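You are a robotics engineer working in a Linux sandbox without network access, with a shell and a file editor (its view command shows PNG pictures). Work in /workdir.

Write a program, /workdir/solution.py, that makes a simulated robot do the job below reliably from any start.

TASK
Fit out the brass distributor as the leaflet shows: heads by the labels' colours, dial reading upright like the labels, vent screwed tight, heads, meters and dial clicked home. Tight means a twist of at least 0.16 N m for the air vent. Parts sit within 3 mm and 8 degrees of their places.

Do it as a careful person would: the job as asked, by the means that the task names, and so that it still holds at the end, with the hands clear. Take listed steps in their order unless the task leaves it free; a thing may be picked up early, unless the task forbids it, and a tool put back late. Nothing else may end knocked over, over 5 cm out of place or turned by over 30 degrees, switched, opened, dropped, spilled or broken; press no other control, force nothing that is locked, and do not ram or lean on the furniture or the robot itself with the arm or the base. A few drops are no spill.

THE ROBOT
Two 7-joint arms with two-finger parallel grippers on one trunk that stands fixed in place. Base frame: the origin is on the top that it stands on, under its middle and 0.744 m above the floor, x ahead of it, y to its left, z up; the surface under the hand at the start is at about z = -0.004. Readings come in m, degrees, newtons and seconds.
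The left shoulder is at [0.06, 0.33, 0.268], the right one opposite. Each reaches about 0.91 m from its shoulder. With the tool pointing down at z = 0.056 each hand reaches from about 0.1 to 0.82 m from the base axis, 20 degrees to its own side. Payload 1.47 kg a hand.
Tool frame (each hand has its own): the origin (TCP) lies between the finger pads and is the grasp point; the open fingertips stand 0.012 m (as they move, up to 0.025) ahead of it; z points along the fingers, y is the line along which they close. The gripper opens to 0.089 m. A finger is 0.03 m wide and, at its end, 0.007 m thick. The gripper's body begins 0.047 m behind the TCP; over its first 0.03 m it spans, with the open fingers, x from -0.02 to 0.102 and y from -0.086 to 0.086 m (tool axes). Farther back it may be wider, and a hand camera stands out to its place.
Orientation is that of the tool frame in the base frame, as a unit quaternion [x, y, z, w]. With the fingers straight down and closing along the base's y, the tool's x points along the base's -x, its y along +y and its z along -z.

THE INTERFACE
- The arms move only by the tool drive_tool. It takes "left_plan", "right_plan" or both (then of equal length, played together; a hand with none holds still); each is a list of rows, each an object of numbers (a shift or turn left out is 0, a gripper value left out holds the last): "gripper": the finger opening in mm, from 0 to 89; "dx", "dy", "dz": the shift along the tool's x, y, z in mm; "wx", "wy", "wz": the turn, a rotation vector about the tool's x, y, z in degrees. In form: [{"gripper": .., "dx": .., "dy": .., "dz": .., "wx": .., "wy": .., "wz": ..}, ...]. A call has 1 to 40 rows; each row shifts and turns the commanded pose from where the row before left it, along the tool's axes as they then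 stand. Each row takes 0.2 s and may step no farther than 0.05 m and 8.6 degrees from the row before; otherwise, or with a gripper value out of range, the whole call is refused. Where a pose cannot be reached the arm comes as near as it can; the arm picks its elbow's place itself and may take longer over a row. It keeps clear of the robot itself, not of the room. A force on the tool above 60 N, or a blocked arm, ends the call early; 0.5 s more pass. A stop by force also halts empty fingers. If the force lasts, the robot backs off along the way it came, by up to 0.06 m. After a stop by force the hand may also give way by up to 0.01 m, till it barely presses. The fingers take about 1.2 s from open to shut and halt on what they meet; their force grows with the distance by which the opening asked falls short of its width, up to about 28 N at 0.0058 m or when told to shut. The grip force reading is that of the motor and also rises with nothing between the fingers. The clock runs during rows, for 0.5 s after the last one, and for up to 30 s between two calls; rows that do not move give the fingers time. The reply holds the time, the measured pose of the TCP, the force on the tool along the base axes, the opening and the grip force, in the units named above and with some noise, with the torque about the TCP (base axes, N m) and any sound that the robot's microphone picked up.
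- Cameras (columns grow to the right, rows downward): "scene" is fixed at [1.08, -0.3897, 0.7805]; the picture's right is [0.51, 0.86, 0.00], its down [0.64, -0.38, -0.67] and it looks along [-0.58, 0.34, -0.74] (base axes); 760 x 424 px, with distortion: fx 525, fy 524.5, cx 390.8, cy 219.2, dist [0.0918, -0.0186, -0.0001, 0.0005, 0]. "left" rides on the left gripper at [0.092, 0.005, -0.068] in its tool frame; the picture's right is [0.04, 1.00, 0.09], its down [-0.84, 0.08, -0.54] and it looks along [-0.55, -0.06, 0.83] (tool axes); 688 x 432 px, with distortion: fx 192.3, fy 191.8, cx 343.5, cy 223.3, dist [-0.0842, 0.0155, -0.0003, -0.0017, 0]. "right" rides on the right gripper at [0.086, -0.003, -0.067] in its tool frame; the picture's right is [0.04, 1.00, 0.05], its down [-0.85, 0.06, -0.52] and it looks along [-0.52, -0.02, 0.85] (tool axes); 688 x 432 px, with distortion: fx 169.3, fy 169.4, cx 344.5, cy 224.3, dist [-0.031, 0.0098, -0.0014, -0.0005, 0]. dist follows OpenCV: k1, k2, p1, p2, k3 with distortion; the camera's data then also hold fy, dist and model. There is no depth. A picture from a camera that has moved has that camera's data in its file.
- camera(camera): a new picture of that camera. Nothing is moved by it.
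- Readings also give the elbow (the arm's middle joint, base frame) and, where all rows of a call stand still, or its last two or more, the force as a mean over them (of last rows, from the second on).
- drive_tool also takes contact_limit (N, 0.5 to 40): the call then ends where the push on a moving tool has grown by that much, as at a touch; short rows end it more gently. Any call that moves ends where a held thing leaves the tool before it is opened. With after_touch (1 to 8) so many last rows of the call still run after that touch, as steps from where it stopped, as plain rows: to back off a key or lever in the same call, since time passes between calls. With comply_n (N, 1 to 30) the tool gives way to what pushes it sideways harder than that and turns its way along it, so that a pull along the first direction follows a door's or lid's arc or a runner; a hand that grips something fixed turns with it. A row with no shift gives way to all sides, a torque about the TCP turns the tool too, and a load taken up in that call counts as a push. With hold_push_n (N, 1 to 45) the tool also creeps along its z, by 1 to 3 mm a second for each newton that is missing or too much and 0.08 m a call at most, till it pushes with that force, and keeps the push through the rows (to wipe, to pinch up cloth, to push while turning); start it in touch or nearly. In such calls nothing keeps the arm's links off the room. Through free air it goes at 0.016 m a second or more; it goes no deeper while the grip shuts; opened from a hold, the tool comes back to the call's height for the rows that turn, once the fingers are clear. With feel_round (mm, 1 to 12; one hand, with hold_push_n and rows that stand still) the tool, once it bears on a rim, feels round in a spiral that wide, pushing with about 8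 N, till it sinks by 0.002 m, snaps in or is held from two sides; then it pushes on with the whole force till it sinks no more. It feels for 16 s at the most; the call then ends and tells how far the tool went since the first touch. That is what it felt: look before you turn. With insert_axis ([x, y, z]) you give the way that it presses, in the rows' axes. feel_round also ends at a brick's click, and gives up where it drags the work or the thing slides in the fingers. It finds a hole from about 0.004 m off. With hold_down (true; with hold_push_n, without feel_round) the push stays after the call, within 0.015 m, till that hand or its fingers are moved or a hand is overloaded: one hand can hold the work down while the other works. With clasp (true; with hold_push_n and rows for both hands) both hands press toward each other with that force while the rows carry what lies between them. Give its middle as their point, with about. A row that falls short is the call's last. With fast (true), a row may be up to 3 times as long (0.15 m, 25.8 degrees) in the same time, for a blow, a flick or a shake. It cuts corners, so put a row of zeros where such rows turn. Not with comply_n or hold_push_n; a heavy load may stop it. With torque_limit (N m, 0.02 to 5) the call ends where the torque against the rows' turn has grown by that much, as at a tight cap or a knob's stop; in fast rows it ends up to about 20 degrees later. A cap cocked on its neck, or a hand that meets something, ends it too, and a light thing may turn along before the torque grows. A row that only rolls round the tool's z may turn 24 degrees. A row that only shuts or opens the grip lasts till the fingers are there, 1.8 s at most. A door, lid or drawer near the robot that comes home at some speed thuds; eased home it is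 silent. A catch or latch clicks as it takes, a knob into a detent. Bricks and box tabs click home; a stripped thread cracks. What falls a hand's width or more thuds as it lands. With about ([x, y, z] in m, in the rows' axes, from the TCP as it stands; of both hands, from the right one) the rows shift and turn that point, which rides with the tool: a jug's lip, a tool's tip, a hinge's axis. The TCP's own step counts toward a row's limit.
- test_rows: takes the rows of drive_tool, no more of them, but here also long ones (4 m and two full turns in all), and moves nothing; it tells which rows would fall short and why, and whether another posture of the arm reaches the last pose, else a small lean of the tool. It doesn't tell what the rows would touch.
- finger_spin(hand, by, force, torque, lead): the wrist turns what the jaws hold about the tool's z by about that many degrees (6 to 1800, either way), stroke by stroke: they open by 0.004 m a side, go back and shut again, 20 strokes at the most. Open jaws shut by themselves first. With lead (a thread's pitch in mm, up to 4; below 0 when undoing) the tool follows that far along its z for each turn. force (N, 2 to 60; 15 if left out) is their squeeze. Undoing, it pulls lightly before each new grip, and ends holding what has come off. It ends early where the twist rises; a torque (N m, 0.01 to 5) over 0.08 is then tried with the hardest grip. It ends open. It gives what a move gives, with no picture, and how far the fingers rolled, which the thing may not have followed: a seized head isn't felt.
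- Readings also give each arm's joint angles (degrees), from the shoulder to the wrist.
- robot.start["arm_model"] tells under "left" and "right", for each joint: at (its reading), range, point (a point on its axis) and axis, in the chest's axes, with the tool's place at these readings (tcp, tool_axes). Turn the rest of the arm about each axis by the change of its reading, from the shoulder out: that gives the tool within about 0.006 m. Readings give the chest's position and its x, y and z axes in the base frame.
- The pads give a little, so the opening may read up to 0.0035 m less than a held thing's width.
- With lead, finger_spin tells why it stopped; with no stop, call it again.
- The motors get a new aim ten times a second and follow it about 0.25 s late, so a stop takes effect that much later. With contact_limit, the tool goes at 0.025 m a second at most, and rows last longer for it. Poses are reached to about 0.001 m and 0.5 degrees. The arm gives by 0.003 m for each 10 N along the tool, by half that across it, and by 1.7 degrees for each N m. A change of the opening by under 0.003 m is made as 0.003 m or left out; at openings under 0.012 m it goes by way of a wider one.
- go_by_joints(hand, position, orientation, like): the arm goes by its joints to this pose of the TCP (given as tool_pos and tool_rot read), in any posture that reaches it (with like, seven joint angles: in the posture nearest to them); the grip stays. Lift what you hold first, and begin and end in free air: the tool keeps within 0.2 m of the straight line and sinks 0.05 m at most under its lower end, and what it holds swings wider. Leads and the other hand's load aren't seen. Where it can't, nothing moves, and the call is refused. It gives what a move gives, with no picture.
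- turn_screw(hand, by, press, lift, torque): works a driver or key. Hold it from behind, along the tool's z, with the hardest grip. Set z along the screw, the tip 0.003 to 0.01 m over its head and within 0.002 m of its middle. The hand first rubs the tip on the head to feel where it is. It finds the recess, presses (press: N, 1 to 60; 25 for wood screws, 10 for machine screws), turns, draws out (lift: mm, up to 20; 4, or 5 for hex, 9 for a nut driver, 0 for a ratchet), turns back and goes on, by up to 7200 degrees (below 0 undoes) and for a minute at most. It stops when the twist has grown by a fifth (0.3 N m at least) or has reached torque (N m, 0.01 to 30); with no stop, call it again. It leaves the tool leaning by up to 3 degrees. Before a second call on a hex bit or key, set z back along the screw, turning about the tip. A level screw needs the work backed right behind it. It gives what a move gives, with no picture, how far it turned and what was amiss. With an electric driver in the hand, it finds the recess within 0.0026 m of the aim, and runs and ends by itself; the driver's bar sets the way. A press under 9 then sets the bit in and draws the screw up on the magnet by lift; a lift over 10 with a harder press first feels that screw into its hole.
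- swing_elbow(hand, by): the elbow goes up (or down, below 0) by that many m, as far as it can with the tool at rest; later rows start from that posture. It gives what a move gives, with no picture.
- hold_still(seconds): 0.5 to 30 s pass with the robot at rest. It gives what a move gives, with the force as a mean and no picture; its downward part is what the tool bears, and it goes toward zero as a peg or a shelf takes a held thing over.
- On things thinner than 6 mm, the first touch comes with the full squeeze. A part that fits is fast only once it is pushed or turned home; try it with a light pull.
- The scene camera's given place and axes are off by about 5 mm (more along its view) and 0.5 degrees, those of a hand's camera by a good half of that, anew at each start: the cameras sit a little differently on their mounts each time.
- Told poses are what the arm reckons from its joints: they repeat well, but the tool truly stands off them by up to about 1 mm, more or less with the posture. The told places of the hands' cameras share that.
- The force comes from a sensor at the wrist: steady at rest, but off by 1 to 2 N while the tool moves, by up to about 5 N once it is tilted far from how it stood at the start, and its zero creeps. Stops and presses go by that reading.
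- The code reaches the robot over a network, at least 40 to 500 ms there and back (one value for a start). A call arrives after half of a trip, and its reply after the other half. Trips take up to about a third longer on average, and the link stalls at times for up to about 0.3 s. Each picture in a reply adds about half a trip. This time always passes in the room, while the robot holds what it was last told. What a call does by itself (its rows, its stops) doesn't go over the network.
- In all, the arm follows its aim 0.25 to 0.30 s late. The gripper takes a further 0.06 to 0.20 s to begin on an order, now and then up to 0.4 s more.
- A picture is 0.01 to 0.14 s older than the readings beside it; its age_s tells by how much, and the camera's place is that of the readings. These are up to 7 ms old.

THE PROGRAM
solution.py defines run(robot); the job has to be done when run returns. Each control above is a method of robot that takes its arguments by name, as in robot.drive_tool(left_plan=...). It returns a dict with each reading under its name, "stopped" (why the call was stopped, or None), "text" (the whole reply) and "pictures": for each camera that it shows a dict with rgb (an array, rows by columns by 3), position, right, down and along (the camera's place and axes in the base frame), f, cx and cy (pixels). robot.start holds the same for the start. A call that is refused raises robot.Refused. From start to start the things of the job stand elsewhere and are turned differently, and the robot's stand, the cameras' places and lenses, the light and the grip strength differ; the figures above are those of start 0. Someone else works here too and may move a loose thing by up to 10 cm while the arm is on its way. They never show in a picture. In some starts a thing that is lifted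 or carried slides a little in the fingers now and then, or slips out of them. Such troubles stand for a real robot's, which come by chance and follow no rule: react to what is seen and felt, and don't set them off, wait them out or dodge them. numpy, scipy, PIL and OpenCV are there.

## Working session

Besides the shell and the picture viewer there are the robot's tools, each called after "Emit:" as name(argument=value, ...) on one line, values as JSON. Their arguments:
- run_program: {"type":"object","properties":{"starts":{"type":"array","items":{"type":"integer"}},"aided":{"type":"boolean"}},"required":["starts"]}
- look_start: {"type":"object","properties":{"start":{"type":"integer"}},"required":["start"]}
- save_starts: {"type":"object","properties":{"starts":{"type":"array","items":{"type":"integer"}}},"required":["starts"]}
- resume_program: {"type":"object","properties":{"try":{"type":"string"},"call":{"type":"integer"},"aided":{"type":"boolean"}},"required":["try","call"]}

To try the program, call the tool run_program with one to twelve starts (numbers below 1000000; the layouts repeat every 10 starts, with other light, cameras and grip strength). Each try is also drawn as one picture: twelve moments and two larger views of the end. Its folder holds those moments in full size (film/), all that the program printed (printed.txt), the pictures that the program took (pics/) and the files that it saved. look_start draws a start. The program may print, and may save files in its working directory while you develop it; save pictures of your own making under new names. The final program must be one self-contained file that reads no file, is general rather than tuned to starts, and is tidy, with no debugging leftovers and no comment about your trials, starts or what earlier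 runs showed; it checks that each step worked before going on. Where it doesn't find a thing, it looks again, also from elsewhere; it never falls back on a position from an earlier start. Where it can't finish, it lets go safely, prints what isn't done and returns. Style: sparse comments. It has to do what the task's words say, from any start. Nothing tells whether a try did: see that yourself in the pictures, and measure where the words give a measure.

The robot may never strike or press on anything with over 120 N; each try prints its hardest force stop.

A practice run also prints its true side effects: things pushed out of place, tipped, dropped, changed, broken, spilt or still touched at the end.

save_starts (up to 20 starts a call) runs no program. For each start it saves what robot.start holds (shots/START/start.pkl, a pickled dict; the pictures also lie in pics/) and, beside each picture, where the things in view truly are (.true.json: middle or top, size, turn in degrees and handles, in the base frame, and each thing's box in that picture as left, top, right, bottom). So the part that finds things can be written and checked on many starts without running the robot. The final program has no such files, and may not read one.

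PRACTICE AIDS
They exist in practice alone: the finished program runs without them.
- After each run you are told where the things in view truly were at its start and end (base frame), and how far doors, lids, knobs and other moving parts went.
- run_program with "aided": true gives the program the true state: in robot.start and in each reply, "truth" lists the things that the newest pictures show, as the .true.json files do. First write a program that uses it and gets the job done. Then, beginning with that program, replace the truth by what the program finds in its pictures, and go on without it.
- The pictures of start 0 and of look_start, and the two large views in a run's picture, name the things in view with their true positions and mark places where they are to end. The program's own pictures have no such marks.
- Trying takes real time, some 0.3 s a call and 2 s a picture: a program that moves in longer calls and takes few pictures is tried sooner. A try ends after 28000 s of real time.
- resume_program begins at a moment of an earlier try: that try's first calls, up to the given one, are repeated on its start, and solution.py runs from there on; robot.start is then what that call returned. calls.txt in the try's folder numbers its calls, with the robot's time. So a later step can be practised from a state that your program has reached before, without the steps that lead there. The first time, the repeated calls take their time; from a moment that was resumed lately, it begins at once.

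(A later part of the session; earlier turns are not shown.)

View /workdir/runs/036_start162/film.png

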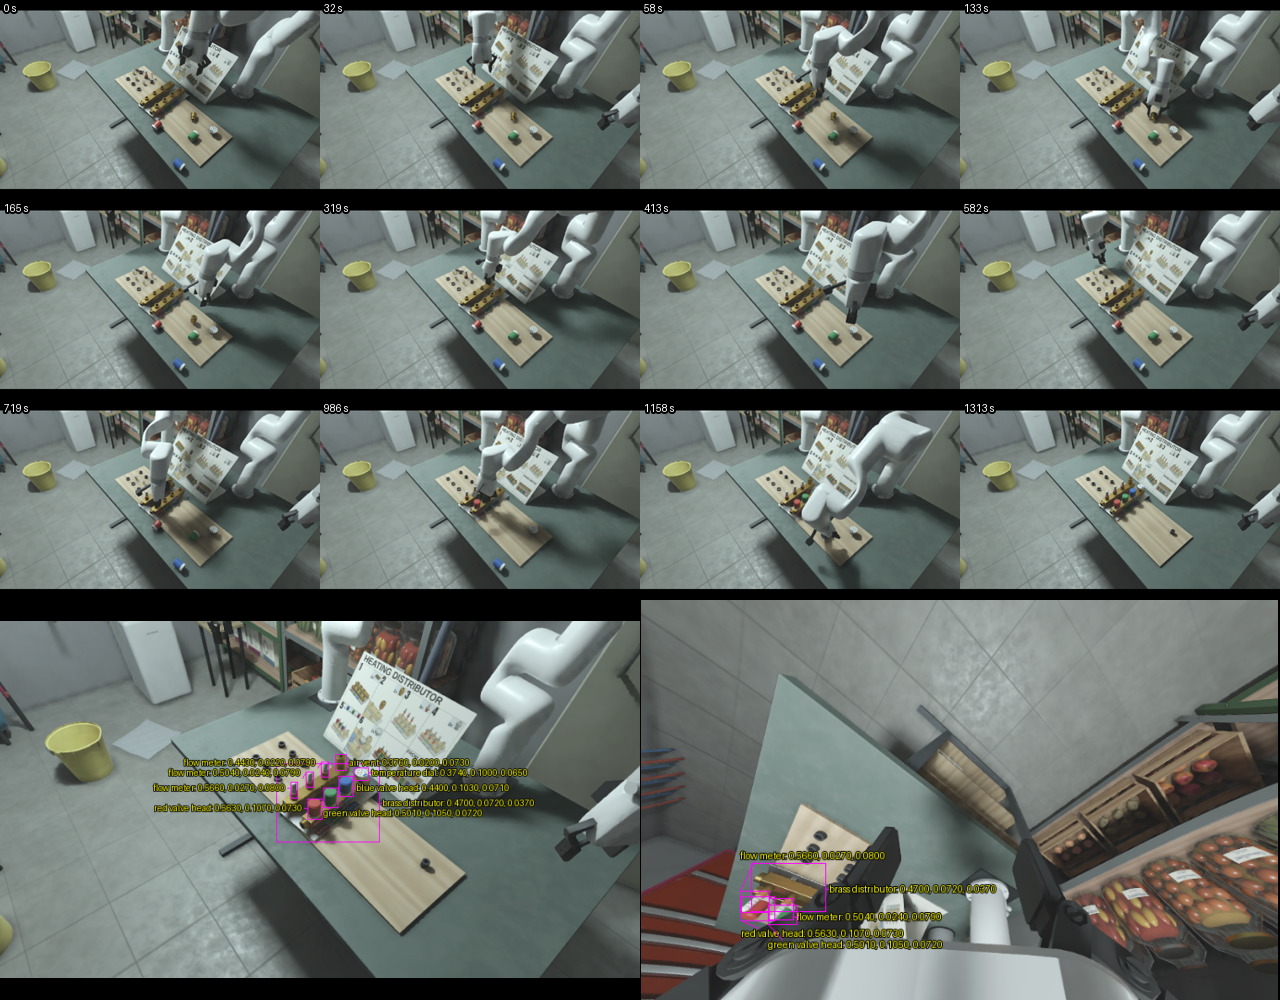

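```bash
cd /workdir && ls runs/036_start162 runs/036_start162/film; sed -n 520,1100p solution.py
```

```text
runs/036_start162:
calls.txt
film
film.png
pics
printed.txt
solution.py

runs/036_start162/film:
00_0s.png
01_32s.png
02_58s.png
03_133s.png
04_165s.png
05_319s.png
06_413s.png
07_582s.png
08_719s.png
09_986s.png
10_1158s.png
11_1313s.png


def shake(body, views, freedom, slacks, others=(), tries=1200):
    """Moves the body to the best of many poses around it, in narrowing rounds."""
    draws = np.random.default_rng(0).normal(size=(len(slacks), tries, freedom.shape[1]))
    draws[:, 0] = 0
    for k, slack in enumerate(slacks):
        motions = draws[k] @ freedom.T * 0.5 ** k
        ps, Rs = body.p + motions[:, :3], rotation(motions[:, 3:]) @ body.R
        scores = edge_agreement(body, views, ps, Rs, slack, others)
        body.p, body.R = ps[scores.argmax()], Rs[scores.argmax()]
    return scores.max()


def slid(body, views, others):
    """The best fit for a body that may have slid a little: the share of its outline that is borne out, and the body."""
    fits, degrees_per_mm = [], 33 / body.shape.half[0]
    for spread in (0, 4, 12):
        twin = copy.copy(body)
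        if spread:
            shake(twin, views, leeway(spread, 0, 0, spread * degrees_per_mm), (1 + spread / 3, 2, 1), others)
        fits.append((refine(twin, views, leeway(2, 0.02, 0.01, 3 * degrees_per_mm), (2, 1.5, 1, 1), others), twin))
    return max(fits, key=lambda fit: fit[0] + 0.02 * (fit is fits[0]))


def adjust(bodies, freedoms, views, rounds):
    """Fits the bodies' poses, their common size and the cameras' mounts together.

    Each round gives the reach for edges and how far a single picture may stand off its told place, in mm.
    """
    names = sorted({view.name for view in views})
    mounts = [next(view.mount for view in views if view.name == name) for name in names]
    mount_error, size_error = np.array([0.002, 0.002, 0.004, 0.005, 0.005, 0.005]), 0.05
    first_mount = 1 + 6 * len(bodies)
    first_view = first_mount + 6 * len(names)
    for reach, stray in rounds:
        g = -np.concatenate([np.zeros(first_mount), *[mount / mount_error for mount in mounts],
                             *[view.shift / (stray * MM) for view in views]])
        H = np.eye(len(g))
        for (i, view), (k, body) in itertools.product(enumerate(views), enumerate(bodies)):
            match = EdgeMatch(body, view, reach, [other for other in bodies if other is not body])
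            J = np.zeros((len(match.points), len(g)))
            J[:, 0] = np.sum(match.slopes * (match.points - body.p), 1) * size_error
            J[:, 1 + 6 * k:][:, :6] = match.motion_slopes(body.p) @ freedoms[k]
            J[:, first_mount + 6 * names.index(view.name):][:, :6] = (
                -match.motion_slopes(view.eye) @ np.kron(np.eye(2), view.axes) * mount_error)
            J[:, first_view + 3 * i:][:, :3] = -match.slopes * stray * MM
            H, g = H + J.T @ (J * match.weights[:, None]), g + J.T @ (match.weights * match.offsets)
        step = np.linalg.solve(H, g)
        for k, body in enumerate(bodies):
            body.size *= 1 + step[0] * size_error
            body.nudge(freedoms[k] @ step[1 + 6 * k:][:6], body.p)
        for k, mount in enumerate(mounts):
            mount += step[first_mount + 6 * k:][:6] * mount_error
        for i, view in enumerate(views):
            view.settle(view.shift + step[first_view + 3 * i:][:3] * stray * MM)


def peaks(scores, features, apart, count):
    """Indices of the best scores whose features lie apart from each other."""
    scores, chosen = scores.copy(), []
    while len(chosen) < count and np.isfinite(scores).any():
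        chosen.append(int(scores.argmax()))
        scores[norm(features - features[chosen[-1]]) < apart] = -np.inf
    return chosen


def sweep(views, images, inside, outside, places, yaws, enough, count):
    """Flat poses at which the images are higher at the inside points than at the outside ones."""
    scores = np.zeros((len(yaws), len(places)))
    for k, yaw in enumerate(yaws):
        points = (np.stack([inside, outside]) * MM @ turn(UP, yaw).T + places[:, None, None]).astype(np.float32)
        total, seen = 0, 0.5 * len(inside)
        for view, image in zip(views, images):
            pixels = view.project(points)
            values, valid = sample(image, pixels), sample(view.free, pixels, cv2.INTER_NEAREST).min(1)
            total = total + (np.clip((values[:, 0] - values[:, 1]) / enough, -1, 1) * valid).sum(1)
            seen = seen + valid.sum(1)
        scores[k] = total / seen
    poses = np.array([(*place, 0.15 * np.cos(a), 0.15 * np.sin(a)) for a in np.radians(yaws) for place in places])
    return [(scores.flat[i], poses[i, :3], turn(UP, heading(poses[i, 3:])))
            for i in peaks(scores.ravel(), poses, 0.035, count)]


def border(half_x, half_y, inset, counts):
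    xs, ys = (np.linspace(-0.88, 0.88, n) * half for n, half in zip(counts, (half_x, half_y)))
    return np.vstack([grid(xs, (inset - half_y, half_y - inset)), grid((inset - half_x, half_x - inset), ys)])


def best_fit(candidates, views, freedom, slacks, others=()):
    """Of (score, body) pairs, the body that the edges bear out best after fitting."""
    return max(candidates, key=lambda pair: 0.5 * pair[0] + shake(pair[1], views, freedom, slacks, others))[1]


def find_distributor(views, size, height):
    xs = np.linspace(-108, 108, 7)
    inside = np.vstack([grid(xs, (FRONT - 6, FRONT + 6, BACK - 6, BACK + 6), (36,)), grid((-108, 108), (FRONT, BACK) * 3, (36,))])
    outside = np.vstack([grid(xs, (FRONT - 40, 9, 9, BACK + 40), (30,)), grid((-160, 142), (FRONT, BACK) * 3, (30,))])
    places = grid(np.arange(0.3, 0.72, 0.014), np.arange(-0.3, 0.3, 0.014), (height,))
    found = sweep(views, [view.tint((1, 0, -1)) for view in views], inside * size, outside * size, places,
                  np.arange(0, 180, 5), 0.5, 2)
    candidates = []
    for score, p, R in found:
        body = Body(DISTRIBUTOR, p, R, size)
        candidates += [(score, body), (score, Body(DISTRIBUTOR, body.world((-6, FRONT + BACK, 0)), R @ turn(UP, 180), size))]
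    return best_fit(candidates, views, leeway(9, 3, 0, 3.5), (6, 4, 3))


def find_board(views, distributor):
    places = grid(np.arange(0.3, 0.72, 0.016), np.arange(-0.3, 0.3, 0.016), (distributor.p[2],))
    inside, outside = (border(*BOARD_HALF * distributor.size, inset, (12, 7)) for inset in (14, -14))
    found = sweep(views, [view.tint((1.5, -0.5, -0.8)) for view in views], inside, outside, places,
                  np.arange(0, 180, 2.5), 0.3, 2)
    candidates = [(score, Body(BOARD, p, R @ turn(UP, flip), distributor.size)) for score, p, R in found for flip in (0, 180)]
    return best_fit(candidates, views, leeway(9, 3, 0, 2), (10, 7, 5), [distributor])


def find_leaflet(views, table):
    places = grid(np.arange(0.1, 0.46, 0.016), np.arange(-0.4, 0.4, 0.016), (table + 0.008,))
    inside, outside = ((border(210, 148, inset, (10, 8)) + (0, 148, 0)) @ LEAFLET_LEAN.T for inset in (14, -14))
    images = [cv2.morphologyEx(view.tint((2, -1, 0)), cv2.MORPH_CLOSE, np.ones((7, 7))) for view in views]
    found = sweep(views, images, inside, outside, places, np.arange(30, 151, 4), 0.3, 4)
    candidates = [(score, Body(LEAFLET, p, R @ LEAFLET_LEAN)) for score, p, R in found]
    return best_fit(candidates, views, leeway(12, 4, 0.3, 3), (10, 6, 4))


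def calibrate(distributor, board, close, wide):
    """Fits distributor, board and hand cameras to close pictures of the one and wide pictures of the other."""
    for view in close:
        twin = copy.copy(distributor)
        shake(twin, [view], leeway(7, 9, 0.4, 0.8), (5, 4, 2, 1), tries=2500)
        view.settle(view.shift + distributor.world((0, 0, BAR_TOP)) - twin.world((0, 0, BAR_TOP)))
    adjust([distributor], [leeway(9, 9, 1, 2)], close, [(2, 5), (2, 5), (1.5, 5), (1.5, 2), (1.5, 1), (1, 0.4)])
    board.size, board.p[2] = distributor.size, distributor.p[2]
    shake(board, wide, leeway(6, 1, 0, 0.8), (7, 4, 2), [distributor])
    adjust([distributor, board], [leeway(5, 5, 1, 2), leeway(5, 5, 0, 2)], close + wide,
           [(2.5, 0.4), (1.5, 0.4), (1, 0.4), (1, 0.4)])
    return min(EdgeMatch(distributor, view, 1).support.mean() for view in close)


# ---------------------------------------------------------------- the loose parts

SURE, LIKELY = 0.38, 0.26
AROUND = grid((-0.012, 0.012), (-0.012, 0.012))


class Part(Body):
    def __init__(self, kind, p, axis, size):
        super().__init__(kind.shape, p, swing(UP, axis), size)
        self.kind, self.score, self.views = kind, 0.0, []
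        self.fitted = self.handled = False

    axis = property(lambda self: self.R[:, 2])
    upright = property(lambda self: angle_between(self.axis, UP) < 15)
    middle = property(lambda self: self.world(self.shape.middle))

    def ridge(self, side):
        """The part's profile along its upper (1) or lower (-1) side."""
        skyward = unit(self.R[2] * (1, 1, 0)) * (abs(self.axis[2]) < 0.96)
        return self.world(np.outer(self.shape.r, side * skyward) + np.outer(self.shape.z, UP))

    @property
    def top(self):
        points = self.ridge(1)
        return points[points[:, 2] > points[:, 2].max() - 1.5 * MM].mean(0)

    def painted(self, eye, others=()):
        """Points of the surface that face the eye, and their paints."""
        paints, *columns = (np.repeat(column, 12) for column in zip(*self.shape.dabs))
        z, r, nr, nz = (column[:, None] for column in columns)
        angles = np.arange(len(z)) * (np.pi / 6 + 0.02)
        out = np.column_stack([np.cos(angles), np.sin(angles), 0 * angles])
        points, normals = self.world(out * r + UP * z), (out * nr + UP * nz) @ self.R.T
        rays = unit(eye - points)
        facing_eye = np.sum(normals * rays, 1)
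        mirrors_ground = (paints == "steel") & (2 * facing_eye * normals[:, 2] - rays[:, 2] < 0.1)
        keep = np.flatnonzero((facing_eye > 0.45) & ~mirrors_ground)
        for body in (self, *others):
            keep = keep[~body.hides(points[keep], eye)]
        return points[keep], paints[keep]

    def agreement(self, views, ps, Rs, slack, others=(), most=200):
        """How well edges and colours bear out each of many poses near the part's own."""
        total, seen = 0, 1e-9
        for view in views:
            points, paints = self.painted(view.eye, others)
            for paint in np.unique(paints):
                dabs = points[paints == paint]
                weight = np.sqrt(len(dabs)) / view.pixel_size(self.p)
                dabs = dabs[::4 * len(dabs) // most + 1]
                found, count = view.tally(view.paints(), PAINTS.index(paint), carried(self, dabs, ps, Rs))
                total, seen = total + weight * found / len(dabs), seen + weight * (0.85 * count / len(dabs) + 0.15)
        return edge_agreement(self, views, ps, Rs, slack, others, most) * (0.4 + 0.6 * total / seen)

    def rate(self, views, others=()):
        return float(self.agreement(views, self.p[None], self.R[None], 1, others)[0])

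    def fit(self, views, others, freedom, reaches=(1.5, 1, 1)):
        refine(self, views, freedom, reaches, others, self.shape.middle)
        self.views, self.score = list(views), self.rate(views, others)

    def settle_in(self, room, views, others):
        """Fits the part, from a rough pose, to those pictures that show it best."""
        near = best_views(room, views, self.middle, 5, *room.parts)
        self.score = 0.0
        if near:
            freedom = leeway(3, 1.5, 5 if abs(self.axis[2]) < 0.99 else 1, 10)
            self.fit(near, [room.board, room.distributor, *others], freedom, (2.5, 2, 1.5, 1, 1))
            self.score *= room.plainness(self.middle)
            if not self.upright:
                self.p[2] += np.clip((room.ground(self.ridge(-1)) - self.ridge(-1)[:, 2]).max(), 0, 1.5 * MM)

    def overlaps(self, other):
        heights = np.linspace(0.2, 0.8, 4) * self.shape.length
        return (other.distance(self.world(UP * heights[:, None])) < 0.4 * MM * self.shape.radius_at(heights)).any()


def settled(kind, room, spots, yaw, tilt):
    """The poses in which a part comes to rest with its badge over these spots."""
    shape, scale = kind.shape, room.board.size * MM
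    heights = np.concatenate([shape.z, np.linspace(0, shape.length, 6)[1:-1]])
    radii = np.concatenate([shape.r, shape.radius_at(heights[len(shape.z):])])
    lying = 0 < tilt < 180
    sides = [(1, 0, 0), (0.6, 0.8, 0), (0.6, -0.8, 0)] if lying else [(0.5, 0, 0), (-0.25, 0.43, 0), (-0.25, -0.43, 0)]
    skin = np.vstack([np.outer(radii, side) + np.outer(heights - kind.badge[1], UP) for side in sides]) * scale
    leans = np.array([0, -9, 9, -18, 18] if lying else [0])
    Rs = np.array([turn(UP, yaw) @ turn(EY, tilt + lean) for lean in leans])
    points = (skin @ np.swapaxes(Rs, 1, 2))[:, None] + spots[:, None]
    lifts = (room.ground(points) - points[..., 2]).max(2)
    balance = heights[np.argsort((skin[:len(heights)] @ Rs[0].T)[:, 2])[:3]].mean() - kind.badge[1]
    best = (lifts + (Rs[:, 2, 2] * balance * scale + 2e-5 * np.abs(leans))[:, None]).argmin(0)
    badges = spots + UP * lifts[best, np.arange(len(spots)), None]
    return badges - Rs[best, :, 2] * kind.badge[1] * scale, Rs[best]


def best_views(room, views, point, count, *without):
    views = [view for view in views if room.seen(point + AROUND, view, *without).sum() >= 3 and norm(view.eye - point) > 0.085]
    return sorted(views, key=lambda view: view.pixel_size(point))[:count]


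def proposals(kind, room, views, spots, tilt, count):
    """Parts at rest over these spots, in the poses that the pictures bear out best."""
    cells, cell_of = np.unique(np.column_stack([spots[:, :2] // 0.05, room.zone(spots)]), axis=0, return_inverse=True)
    poses = []
    for group in (spots[cell_of.ravel() == k] for k in range(len(cells))):
        near = best_views(room, views, group.mean(0), 4, *room.parts)
        if len(near) < 2:
            continue
        central = norm(group - group.mean(0)).argmin()
        for yaw in range(0, 360, 15) if 0 < tilt < 180 else (0,):
            ps, Rs = settled(kind, room, group, yaw, tilt)
            model = Part(kind, ps[central], UP, room.board.size).at(ps[central], Rs[central])
            scores = model.agreement(near, ps, Rs, 2.5, most=48) * room.plainness(group)
            poses += [(scores[i], ps[i], Rs[i, :, 2]) for i in peaks(scores, ps, 0.01, 2)]
    if not poses:
        return []
    scores, ps, axes = (np.array(column) for column in zip(*poses))
    ends = np.hstack([ps, ps + axes * kind.shape.length * MM])
    return [Part(kind, ps[i], axes[i], room.board.size) for i in peaks(scores, ends, 0.014, count)]


def search(kind, room, views, spots, others, count):
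    """The likeliest parts of this kind over these spots, the best first, apart from the other parts."""
    parts = [Part(kind, foot, UP, room.board.size) for foot in room.sockets(kind) if norm((spots - foot)[:, :2]).min() < 0.01]
    spots = spots * (1, 1, 0) + UP * (room.ground(spots) + 0.016)[:, None]
< truncated lines 287-315 >
...     refine(twin, [view], leeway(1.5, 0.1, 0.1, 0), (1.5, 1), others)
        ring = twin.world([np.column_stack([r * around.real, r * around.imag, 0 * angles + dial.shape.length]) for r in (13, 14.5)])
        if view.shows(ring).mean() > 0.97 and angle_between(view.eye - dial.middle, dial.axis) < 62:
            blueness = sample(view.tint((-1, 0, 1)), view.project(ring)).mean(0)
            blueness -= np.median(blueness)
            field = ramp(blueness, 0.35 * blueness.max(), 0.65 * blueness.max())
            if blueness.max() > 0.2 and abs(field @ around) > 0.85 * field.sum():
                total += field @ around / view.pixel_size(dial.p) ** 2
    if total:
        dial.R = dial.R @ turn(UP, np.degrees(np.angle(total)) + 90)
    return bool(total)


# ---------------------------------------------------------------- what is known of the room

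class Room:
    def __init__(self):
        self.distributor = self.board = self.leaflet = None
        self.parts, self.spots_tried, self.doubted = [], [], []
        self.distributor_lost, self.leaflet_margin, self.least_score = False, 0.01, LIKELY
        self.posts = [Body(tube((0, 0), 0, 900, 43, 0), (0, 0, 0), np.eye(3))]

    @property
    def table(self):
        return self.board.world((0, 0, -BOARD_THICK))[2]

    def loose(self, *kinds):
        return [part for part in self.parts if not part.fitted and part.kind in (kinds or KINDS)]

    def move_distributor(self, to):
        for part in self.parts:
            if part.fitted:
                part.p, part.R = to.world(self.distributor.local(part.p)), to.R @ self.distributor.R.T @ part.R
        self.distributor = to

    def track_distributor(self, views, *others):
        """Follows the distributor where it has slid a little."""
        support, twin = slid(self.distributor, views, [*self.parts, *others])
        self.distributor_lost = support < 0.5
        if self.distributor_lost:
            raise Trouble("the distributor is no longer where it was")
        self.move_distributor(twin)

    def track_board(self, views):
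        support, twin = slid(self.board, views, self.solids(self.board))
        if support > 0.5:
            self.board = twin

    def track_leaflet(self, views):
        shake(self.leaflet, views, leeway(7, 5, 0.3, 1), (8, 5, 3, 2))
        if refine(self.leaflet, views, leeway(3, 3, 1, 1), (3, 2, 1.5)) > 0.6:
            self.leaflet_margin = 0.001

    def sunk(self, part, seat):
        """How many mm the part has gone into or over this seat; None where it is not upright on it."""
        offset = self.distributor.local(part.p) - seat
        return -offset[2] if part.upright and norm(offset[:2]) < 4 and -part.kind.depth - 8 < offset[2] < 2 else None

    def ground(self, points):
        """The height of what a thing would lie on at these places."""
        heights = self.table
        for body in (self.board, self.distributor):
            local = body.local(points)
            heights = np.maximum(heights, points[..., 2] + (body.shape.height(local) - local[..., 2]) * body.size * MM)
        return heights

    def sockets(self, kind):
        """Where the foot of such a part lies when it stands in a holder or on a seat."""
        stem = kind.shape.radius_at(1)
        feet = [self.board.world((*at, max(height - kind.depth, 1))) for at, height, _, bore in HOLDERS if stem < bore]
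        return feet + [self.distributor.world(np.subtract(seat, UP * kind.depth)) for seat in kind.seats]

    def zone(self, points):
        """0 in the open, 1 on the rim of the distributor's plate, 2 between its bars."""
        x, y, z = self.distributor.local(points).T
        return ((np.abs(x) < 145) & (np.abs(y) < 88) & (z < BAR_TOP)) * np.where((FRONT < y) & (y < BACK), 2, 1)

    def plainness(self, points):
        """The weight of what is seen at these places: lettering can pass for a part, and shade dulls the paints."""
        doubts = sum(norm((points - place)[..., :2]) < 0.02 for place in self.doubted)
        return np.array([1, 0.75, 1.3])[self.zone(points)] * 0.8 ** doubts

    def wood_colour(self, view, otherwise):
        """The colour of the board in this picture, if it shows enough of it."""
        points = self.board.world(grid(np.linspace(-350, 350, 36), np.linspace(-105, 105, 11)))
        colours = sample(view.rgb, view.project(points[self.seen(points, view, *self.parts)]))
        if len(colours) < 12:
            return otherwise
        return np.median(colours[colours.sum(1) >= np.median(colours.sum(1))], 0)

    def seen(self, points, view, *without):
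        eye, local = self.leaflet.local(view.eye), self.leaflet.local(points)
        share = eye[2] / (eye[2] - local[:, 2] + 1e-9)
        crossing = eye + (local - eye) * share[:, None]
        shown = view.shows(points) & ~((0 < share) & (share < 1) & (LEAFLET.distance(crossing, 20) < 3))
        for body in self.solids(self.board, *without):
            shown[shown] = ~body.hides(points[shown], view.eye)
        return shown

    def solids(self, *without):
        return [body for body in (self.distributor, self.board, *self.parts) if body not in without]

    def distance(self, points, *without, far=0.03):
        stand = Body(LEAFLET_STAND, self.leaflet.p, self.leaflet.R)
        result = np.minimum(points[..., 2] - self.table, stand.distance(points, far + self.leaflet_margin) - self.leaflet_margin)
        for body in (*self.solids(*without), *(post for post in self.posts if post not in without)):
            result = np.minimum(result, body.distance(points, far))
        return result

    def gripper_room(self, ps, Rs, gap, *without, far=0.02):
        """For each tool pose, how much room the gripper has to spare."""
        points, margins = gripper_cloud(round(gap))
        Rs, result = np.broadcast_to(Rs, (len(ps), 3, 3)), np.full(len(ps), far)
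        for first, group in itertools.product(range(0, len(ps), 100), (margins < 0.02, margins >= 0.02)):
            some = slice(first, first + 100)
            placed = points[group] @ np.swapaxes(Rs[some], 1, 2) + ps[some, None]
            spare = self.distance(placed, *without, far=far + margins[group].max()) - margins[group]
            result[some] = np.minimum(result[some], spare.min(1))
        return result

    def part_room(self, part, feet, axes, far=0.02):
        """For each pose of the part, how far it stays from everything else."""
        heights = np.linspace(0, part.shape.length, 7)
        radii = part.shape.radius_at(heights) * part.size * MM
        placed = feet[:, None] + axes[:, None] * (heights * part.size * MM)[:, None]
        return np.minimum((self.distance(placed, part, far=far + radii.max()) - radii).min(1), far)


# ---------------------------------------------------------------- the arms

def facing(yaw, pitch=0.0):
    """The tool pointing down, its camera side toward yaw and raised by pitch."""
    return turn(UP, yaw) @ np.diag([1.0, -1, -1]) @ turn(EY, pitch)


def leaning(reply):
    """With how many newtons an arm's links leant on something during a call."""
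    return max(map(int, re.findall(r"leant on something, up to (\d+)", reply["text"])), default=0)


class Chain:
    """Kinematics of one arm, for many postures at once."""
    EASY = np.radians([0, 20, 0, 90, 0, 70, 0])
    STRAIN = np.array([0, 0, 1, 0, 0.25, 0, 0])
    SHOULDER_HOUSING = ((130, 35, 62), (75, 56, 63), (15, 80, 56))

    def __init__(self, model, chest, chest_axes):
        self.at = np.radians(model["at"])
        low, high = np.radians(model["range"]).T
        self.low = np.maximum(low + 0.06, np.radians([-130, -80, -100, 15, -150, -70, -166]))
        self.high = np.minimum(high - 0.06, np.radians([130, 105, 100, 178, 150, 145, 166]))
        self.points = np.vstack([model["point"], model["tcp"]]) @ chest_axes + chest
        self.axes = unit(model["axis"]) @ chest_axes
        self.tool = rotation(rotvec((np.array(model["tool_axes"]) @ chest_axes).T))
        self.skews = np.array([np.cross(np.eye(3), axis) for axis in self.axes])
        self.shoulder = self.points[0]

    def forward(self, q):
        R, p = np.tile(np.eye(3), (len(q), 1, 1)), np.tile(self.shoulder, (len(q), 1))
        joints, axes = [], []
        for j, K in enumerate(self.skews):
            joints.append(p)
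            axes.append(R @ self.axes[j])
            angle = (q[:, j] - self.at[j])[:, None, None]
            R = R @ (np.eye(3) + np.sin(angle) * K + (1 - np.cos(angle)) * (K @ K))
            p = p + R @ (self.points[j + 1] - self.points[j])
        return p, R @ self.tool, np.stack(joints, 1), np.stack(axes, 1)

    def follow(self, q, ps, Rs, steps=8, ease=0.0):
        """Postures near q for these poses, and which of them reach theirs within the limits."""
        for step in range(steps + 1):
            p, R, joints, axes = self.forward(q)
            error = np.hstack([ps - p, 0.15 * np.cross(R, Rs, axis=-2).sum(-1)])
            if step == steps:
                reached = (norm(error) < 5e-4) & (np.sum(R * Rs, (1, 2)) > 2)
                return q, reached & (q[:, 6] > self.low[6]) & (q[:, 6] < self.high[6])
            Jt = np.concatenate([np.cross(axes, p[:, None] - joints), 0.3 * axes], 2)
            J = np.swapaxes(Jt, 1, 2)
            drift = ((self.EASY - q) * self.STRAIN * (ease if step < steps - 5 else 0))[..., None]
            dq = (drift + Jt @ np.linalg.solve(J @ Jt + 1e-4 * np.eye(6), error[..., None] - J @ drift))[..., 0]
            q = q + dq * np.minimum(1, 0.5 / (np.abs(dq).max(1, keepdims=True) + 1e-9))
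            q[:, :6] = np.clip(q[:, :6], self.low[:6], self.high[:6])
            q[:, 6] = (q[:, 6] + np.pi) % (2 * np.pi) - np.pi

    def solve(self, ps, Rs):
        """Postures with the elbow up."""
        q = np.tile(self.EASY, (len(ps), 1))
        out = ps - 0.25 * Rs[..., 2] - self.shoulder
        q[:, 0] = np.arctan2(out[:, 1], out[:, 0]) * self.axes[0, 2]
        _, R, _, axes = self.forward(q)
        rest = np.swapaxes(R, 1, 2) @ Rs
        roll = np.arctan2(rest[:, 1, 0] - rest[:, 0, 1], rest[:, 0, 0] + rest[:, 1, 1])
        q[:, 6] = roll * np.sum(axes[:, 6] * R[..., 2], 1)
        return self.follow(q, ps, Rs, 18, ease=0.5)

    def awkwardness(self, q):
        near_limit = np.maximum(0.3 - np.minimum(q - self.low, self.high - q), 0) / 0.3
        straight_wrist = np.maximum(0.35 - q[:, 5], 0).clip(0, 0.35) / 0.35
        return np.square(q) @ self.STRAIN + np.square(near_limit).sum(1) + 0.6 * straight_wrist

    def balls(self, q):
        """Middles and radii of balls that hold the arm's links. The last two are the shoulder's hub."""
        _, _, joints, axes = self.forward(q)
        shoulder, upper, elbow, wrist, flange = (joints[:, j] for j in (0, 2, 3, 5, 6))
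        forearm = axes[:, 4] * np.sum(axes[:, 4] * (elbow - wrist), 1)[:, None]
        back = axes[:, 6] * np.sum(axes[:, 6] * (wrist - flange), 1)[:, None]
        middles = [(shoulder + upper) / 2, upper, elbow, *[wrist + forearm * t for t in (0.85, 0.68, 0.5, 0.34, 0.17, 0)],
                   flange + back, flange + 0.55 * back]
        radii = [70, 75, 95, 70, 60, 65, 80, 85, 85, 58, 55]
        for (along, aside, radius), side in itertools.product(self.SHOULDER_HOUSING, (-1, 1)):
            middles.append(shoulder + (unit(upper - shoulder) * along + axes[:, 1] * aside * side) * MM)
            radii.append(radius)
        return np.stack(middles, 1), np.array(radii) * MM


class Arm:
    REACH = 0.93
    PARKED = np.radians([20, -25, -57, 128, -20, 68, 30])

    def __init__(self, robot, name, room, readings):
        self.robot, self.name, self.room, self.readings = robot, name, room, readings
        self.chain = Chain(robot.start["arm_model"][name], np.array(readings["chest position"]), np.array(readings["chest axes"]))
        self.side = np.sign(self.chain.shoulder[1])
        self.mount = np.zeros(6)
        self.held, self.wood, self.heard = None, 240 * WOOD, ""
        self.visited, self.shunned = [], []
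        self.column = Body(tube((0, 0), -270, 68, 80, 0), self.chain.shoulder, np.eye(3))
        room.posts.append(self.column)

    def reading(self, what):
        return np.array(self.readings[f"{self.name}_{what}"], float)

    p = property(lambda self: self.reading("tool_pos"))
    R = property(lambda self: Rotation.from_quat(self.reading("tool_rot")).as_matrix())
    q = property(lambda self: np.radians(self.reading("joint angles")))
    gap = property(lambda self: float(np.clip(self.reading("finger_gap") / MM, 0, 89)))
    force = property(lambda self: self.reading("ft_force"))

    def call(self, control, **arguments):
        try:
            reply = getattr(self.robot, control)(**arguments)
        except self.robot.Refused as refusal:
            raise Trouble(f"{control} was refused: {refusal}") from None
        self.readings.update(reply)
        self.heard += str(reply.get("heard") or "")
        if leaning(reply):
            self.room.leaflet_margin = min(self.room.leaflet_margin + 0.003, 0.022)
        return reply

    def drive(self, rows, **options):
        return self.call("drive_tool", **{f"{self.name}_plan": rows}, **options)

    def rest(self, rows=2, **options):
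        return self.drive([{"dx": 0.0}] * rows, **options)

    def grip(self, gap):
        return self.drive([{"gripper": float(np.clip(gap, 0, 89))}, {"dx": 0.0}])

    def shift(self, by, R=None, step=0.02, rest=0, **options):
        """Shifts the tool along a straight line, turning it to R on the way."""
        frame = self.R
        spin = np.zeros(3) if R is None else rotvec(frame.T @ R)
        count = min(int(max(norm(by) / step, np.degrees(norm(spin)) / 6)) + 1, 40 - rest)
        rows = []
        for _ in range(count):
            values = (*(frame.T @ by / count / MM), *np.degrees(spin / count))
            rows.append(dict(zip(("dx", "dy", "dz", "wx", "wy", "wz"), map(float, values))))
            frame = frame @ rotation(spin / count)
        return self.drive(rows + [{"dx": 0.0}] * rest, **options)

    def align(self, p, R):
        for _ in range(2):
            if norm(p - self.p) < 1.5 * MM and norm(rotvec(self.R.T @ R)) < 0.01:
                break
            if self.shift(p - self.p, R, step=0.012, rest=1)["stopped"]:
                raise Trouble("the hand met something")

    def look(self):
        view = View(self.name, self.robot.camera(camera=self.name)["pictures"][self.name], self.mount)
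        for points, _ in gripper_pieces(round(self.gap))[:-2]:
            view.cover(points @ self.R.T + self.p, 3 if self.mount.any() else 9)
        view.wood = self.wood = self.room.wood_colour(view, self.wood)
        return view

    def link_room(self, q, far):
        """For each posture, the room around each of the arm's balls."""
        middles, radii = self.chain.balls(q)
        return np.minimum(self.room.distance(middles, self.column, far=far + radii.max()) - radii, far)
```

Emit:
run_program(starts=[166,167,168,169,170,171,172])

```text
start 166: the program ran to its end; ended at 1093 s after 643 calls; force stops 0; side effects: none; picture: runs/037_start166/film.png
truly, at the start (base frame, m): brass distributor middle [0.487, 0.04, 0.032], turned -167.0 degrees; valve insert middle [0.583, -0.316, 0.002], turned 0.0 degrees; valve insert middle [0.591, -0.226, 0.019], turned -100.0 degrees; valve insert middle [0.633, -0.206, 0.019], turned 90.0 degrees; red valve head middle [0.515, 0.183, 0.019], turned -114.0 degrees; flow meter middle [0.466, -0.101, 0.032], turned 89.0 degrees; green valve head middle [0.537, 0.299, 0.019], turned -35.0 degrees; flow meter middle [0.455, -0.134, 0.011], turned -28.0 degrees; blue valve head middle [0.586, 0.418, 0.024], turned 89.0 degrees; flow meter middle [0.427, -0.205, 0.011], turned -132.0 degrees; air vent middle [0.425, 0.201, 0.016], turned -54.0 degrees; temperature dial middle [0.47, 0.288, 0.017], turned -128.0 degrees; distributor leaflet middle [0.184, -0.015, 0.125], turned 91.0 degrees; distributor parts board middle [0.522, 0.087, 0.007], turned 89.0 degrees
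truly, at the end (base frame, m): brass distributor middle [0.485, 0.04, 0.032], turned -167.0 degrees; red valve head middle [0.569, 0.093, 0.068], turned 62.0 degrees; flow meter middle [0.587, 0.014, 0.076], turned 87.0 degrees; green valve head middle [0.509, 0.079, 0.067], turned 53.0 degrees; flow meter middle [0.467, -0.014, 0.074], turned -90.0 degrees; blue valve head middle [0.449, 0.065, 0.067], turned 87.0 degrees; flow meter middle [0.527, 0.0, 0.075], turned 115.0 degrees; air vent middle [0.403, -0.029, 0.067], turned 54.0 degrees; temperature dial middle [0.385, 0.049, 0.06], turned -165.0 degrees
air vent: tightened with 0.43 N m
The distributor is fitted out.

start 167: the program ran to its end; ended at 1279 s after 682 calls; force stops 0; side effects: none; picture: runs/037_start167/film.png
truly, at the start (base frame, m): brass distributor middle [0.473, 0.046, 0.033], turned -179.0 degrees; valve insert middle [0.67, -0.287, 0.02], turned -36.0 degrees; valve insert middle [0.624, -0.235, 0.02], turned -135.0 degrees; valve insert middle [0.632, -0.149, 0.02], turned 176.0 degrees; red valve head middle [0.531, 0.209, 0.02], turned 75.0 degrees; flow meter middle [0.431, -0.123, 0.011], turned 10.0 degrees; green valve head middle [0.506, 0.332, 0.02], turned 8.0 degrees; flow meter middle [0.454, -0.213, 0.011], turned 11.0 degrees; blue valve head middle [0.515, 0.427, 0.02], turned -59.0 degrees; flow meter middle [0.477, -0.277, 0.011], turned 42.0 degrees; air vent middle [0.38, 0.258, 0.017], turned 33.0 degrees; temperature dial middle [0.369, 0.334, 0.018], turned 175.0 degrees; distributor leaflet middle [0.17, -0.027, 0.125], turned 105.0 degrees; distributor parts board middle [0.498, 0.071, 0.007], turned 99.0 degrees
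truly, at the end (base frame, m): brass distributor middle [0.472, 0.046, 0.033], turned -179.0 degrees; red valve head middle [0.57, 0.082, 0.071], turned 69.0 degrees; flow meter middle [0.571, -0.003, 0.079], turned 73.0 degrees; green valve head middle [0.505, 0.08, 0.07], turned 37.0 degrees; flow meter middle [0.507, -0.004, 0.078], turned -62.0 degrees; blue valve head middle [0.44, 0.079, 0.069], turned 32.0 degrees; flow meter middle [0.442, -0.005, 0.077], turned -87.0 degrees; air vent middle [0.372, -0.007, 0.07], turned -91.0 degrees; temperature dial middle [0.371, 0.078, 0.063], turned -178.0 degrees
air vent: tightened with 0.41 N m
The distributor is fitted out.

start 168: the program ran to its end; ended at 1796 s after 883 calls; force stops 0; side effects: none; picture: runs/037_start168/film.png
truly, at the start (base frame, m): brass distributor middle [0.456, 0.094, 0.034], turned 175.0 degrees; valve insert middle [0.572, -0.157, 0.019], turned 167.0 degrees; valve insert middle [0.667, -0.204, 0.002], turned -74.0 degrees; valve insert middle [0.577, -0.044, 0.019], turned -170.0 degrees; red valve head middle [0.552, 0.274, 0.011], turned 19.0 degrees; flow meter middle [0.429, -0.065, 0.011], turned 84.0 degrees; green valve head middle [0.438, 0.372, 0.025], turned 104.0 degrees; flow meter middle [0.422, -0.114, 0.011], turned 23.0 degrees; blue valve head middle [0.49, 0.419, 0.019], turned -54.0 degrees; flow meter middle [0.501, -0.221, 0.011], turned -7.0 degrees; air vent middle [0.316, 0.306, 0.017], turned 154.0 degrees; temperature dial middle [0.286, 0.375, 0.014], turned 85.0 degrees; distributor parts board middle [0.447, 0.102, 0.008], turned 104.0 degrees; distributor leaflet middle [0.196, 0.013, 0.126], turned 103.0 degrees
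truly, at the end (base frame, m): brass distributor middle [0.456, 0.094, 0.034], turned 175.0 degrees; red valve head middle [0.552, 0.117, 0.068], turned 59.0 degrees; flow meter middle [0.484, 0.042, 0.076], turned 164.0 degrees; green valve head middle [0.491, 0.122, 0.068], turned 98.0 degrees; flow meter middle [0.423, 0.048, 0.076], turned 156.0 degrees; blue valve head middle [0.43, 0.128, 0.068], turned 122.0 degrees; flow meter middle [0.545, 0.037, 0.076], turned 86.0 degrees; air vent middle [0.358, 0.053, 0.07], turned -18.0 degrees; temperature dial middle [0.364, 0.133, 0.063], turned 177.0 degrees
air vent: tightened with 0.41 N m
flow meter: the hand stopped on its way up: stopped in row 5 (right hand): the held thing left the tool; the commanded pose is now the measured one
flow meter: the flow meter is no longer where it was
red valve head: the hand stopped on its way up: stopped in row 5 (left hand): the held thing left the tool; the commanded pose is now the measured one
red valve head: the red valve head is no longer where it was
The distributor is fitted out.

start 169: the program ran to its end; ended at 1294 s after 740 calls; force stops 0; side effects: none; picture: runs/037_start169/film.png
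truly, at the start (base frame, m): brass distributor middle [0.468, -0.122, 0.039], turned 154.0 degrees; valve insert middle [0.617, -0.332, 0.024], turned 177.0 degrees; valve insert middle [0.615, -0.381, 0.024], turned 141.0 degrees; valve insert middle [0.509, -0.285, 0.024], turned 63.0 degrees; red valve head middle [0.54, 0.079, 0.024], turned -58.0 degrees; flow meter middle [0.419, -0.323, 0.016], turned 69.0 degrees; green valve head middle [0.498, 0.153, 0.024], turned 171.0 degrees; flow meter middle [0.412, -0.36, 0.016], turned 159.0 degrees; blue valve head middle [0.624, 0.287, 0.016], turned -71.0 degrees; flow meter middle [0.438, -0.467, 0.016], turned 171.0 degrees; air vent middle [0.399, 0.125, 0.021], turned -123.0 degrees; temperature dial middle [0.411, 0.246, 0.022], turned -19.0 degrees; distributor leaflet middle [0.17, 0.001, 0.13], turned 91.0 degrees; distributor parts board middle [0.495, -0.105, 0.012], turned 91.0 degrees
truly, at the end (base frame, m): brass distributor middle [0.468, -0.122, 0.039], turned 154.0 degrees; red valve head middle [0.569, -0.135, 0.075], turned -101.0 degrees; flow meter middle [0.475, -0.182, 0.082], turned 128.0 degrees; green valve head middle [0.512, -0.107, 0.075], turned -148.0 degrees; flow meter middle [0.532, -0.21, 0.082], turned 3.0 degrees; blue valve head middle [0.455, -0.079, 0.075], turned -133.0 degrees; flow meter middle [0.419, -0.153, 0.082], turned 110.0 degrees; air vent middle [0.358, -0.123, 0.077], turned 112.0 degrees; temperature dial middle [0.394, -0.049, 0.069], turned 155.0 degrees
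air vent: tightened with 0.41 N m
flow meter: the flow meter is no longer where it was
red valve head: the hand stopped on its way up: stopped in row 5 (right hand): the held thing left the tool; the commanded pose is now the measured one
The distributor is fitted out.

start 170: the program ran to its end; ended at 3429 s after 1895 calls; force stops 0; side effects: hm head0 on the floor; picture: runs/037_start170/film.png
truly, at the start (base frame, m): brass distributor middle [0.496, -0.067, 0.036], turned -81.0 degrees; valve insert middle [0.643, -0.298, 0.022], turned -136.0 degrees; valve insert middle [0.666, -0.381, 0.022], turned 61.0 degrees; valve insert middle [0.559, -0.318, 0.022], turned 129.0 degrees; red valve head middle [0.6, 0.101, 0.022], turned -46.0 degrees; flow meter middle [0.517, -0.27, 0.014], turned -24.0 degrees; green valve head middle [0.49, 0.175, 0.022], turned -158.0 degrees; flow meter middle [0.448, -0.355, 0.014], turned -173.0 degrees; blue valve head middle [0.604, 0.222, 0.018], turned 38.0 degrees; flow meter middle [0.464, -0.404, 0.014], turned 44.0 degrees; air vent middle [0.393, 0.103, 0.019], turned 30.0 degrees; temperature dial middle [0.381, 0.248, 0.02], turned -167.0 degrees; distributor leaflet middle [0.214, -0.027, 0.129], turned 106.0 degrees; distributor parts board middle [0.51, -0.076, 0.011], turned 98.0 degrees
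truly, at the end (base frame, m): brass distributor middle [0.496, -0.066, 0.036], turned -81.0 degrees; valve insert middle [0.451, 0.02, 0.066], turned -142.0 degrees; valve insert middle [0.46, -0.04, 0.066], turned 55.0 degrees; valve insert middle [0.469, -0.1, 0.066], turned 111.0 degrees; red valve head middle [0.598, 0.164, -0.726], turned 101.0 degrees; flow meter middle [0.529, 0.033, 0.078], turned 20.0 degrees; green valve head middle [0.49, 0.175, 0.022], turned -158.0 degrees; flow meter middle [0.539, -0.027, 0.078], turned 24.0 degrees; blue valve head middle [0.604, 0.222, 0.018], turned 39.0 degrees; flow meter middle [0.548, -0.087, 0.078], turned 175.0 degrees; air vent middle [0.558, -0.152, 0.073], turned -108.0 degrees; temperature dial middle [0.381, 0.248, 0.02], turned -167.0 degrees
air vent: tightened with 0.42 N m
flow meter: the arm stopped short: stopped (right hand): the held thing left the tool; the commanded pose is now the measured one
flow meter: the flow meter is no longer where it was
flow meter: the hand stopped on its way up: stopped in row 5 (right hand): the held thing left the tool; the commanded pose is now the measured one
flow meter: the flow meter is no longer where it was
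red valve head: the hand stopped on its way up: stopped in row 5 (left hand): the held thing left the tool; the commanded pose is now the measured one
red valve head: the red valve head is no longer where it was
red valve head: none is to be seen
red valve head: none is to be seen
red valve head: the red valve head is no longer where it was
red valve head: none is to be seen
red valve head: none is to be seen
red valve head: none is to be seen
red valve head: none is to be seen
red valve head: the red valve head is no longer where it was
red valve head: none is to be seen
red valve head: the red valve head is no longer where it was
red valve head: the red valve head is no longer where it was
red valve head: the red valve head is no longer where it was
red valve head: the red valve head is no longer where it was
red valve head: the red valve head is no longer where it was
red valve head: the red valve head is no longer where it was
red valve head: none is to be seen
red valve head: the red valve head is no longer where it was
red valve head: the red valve head is no longer where it was
red valve head: the red valve head is no longer where it was
red valve head: the red valve head is no longer where it was
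red valve head: the red valve head is no longer where it was
red valve head: the red valve head is no longer where it was
red valve head: the red valve head is no longer where it was
red valve head: the red valve head is no longer where it was
red valve head: the red valve head is no longer where it was
red valve head: the red valve head is no longer where it was
red valve head: the red valve head is no longer where it was
Not done: red valve head, green valve head, blue valve head, temperature dial

start 171: the simulator could not run this start; take another

start 172: the program ran to its end; ended at 1186 s after 664 calls; force stops 0; side effects: none; picture: runs/037_start172/film.png
truly, at the start (base frame, m): brass distributor middle [0.471, 0.072, 0.037], turned -178.0 degrees; valve insert middle [0.481, -0.184, 0.024], turned -62.0 degrees; valve insert middle [0.472, -0.118, 0.024], turned -94.0 degrees; valve insert middle [0.459, -0.243, 0.024], turned -4.0 degrees; red valve head middle [0.625, 0.183, 0.021], turned 1.0 degrees; flow meter middle [0.376, -0.125, 0.016], turned 132.0 degrees; green valve head middle [0.54, 0.359, 0.024], turned 89.0 degrees; flow meter middle [0.421, -0.155, 0.037], turned 87.0 degrees; blue valve head middle [0.703, 0.386, 0.015], turned -178.0 degrees; flow meter middle [0.41, -0.24, 0.016], turned -168.0 degrees; air vent middle [0.436, 0.274, 0.021], turned 123.0 degrees; temperature dial middle [0.444, 0.39, 0.024], turned 87.0 degrees; distributor leaflet middle [0.194, 0.049, 0.13], turned 84.0 degrees; distributor parts board middle [0.486, 0.093, 0.012], turned 87.0 degrees
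truly, at the end (base frame, m): brass distributor middle [0.47, 0.072, 0.037], turned -178.0 degrees; red valve head middle [0.563, 0.107, 0.073], turned -103.0 degrees; flow meter middle [0.504, 0.024, 0.079], turned 171.0 degrees; green valve head middle [0.501, 0.105, 0.072], turned 133.0 degrees; flow meter middle [0.566, 0.027, 0.08], turned 90.0 degrees; blue valve head middle [0.44, 0.102, 0.071], turned 51.0 degrees; flow meter middle [0.443, 0.022, 0.079], turned -29.0 degrees; air vent middle [0.377, 0.019, 0.073], turned -128.0 degrees; temperature dial middle [0.374, 0.1, 0.065], turned -177.0 degrees
air vent: tightened with 0.44 N m
The distributor is fitted out.
```

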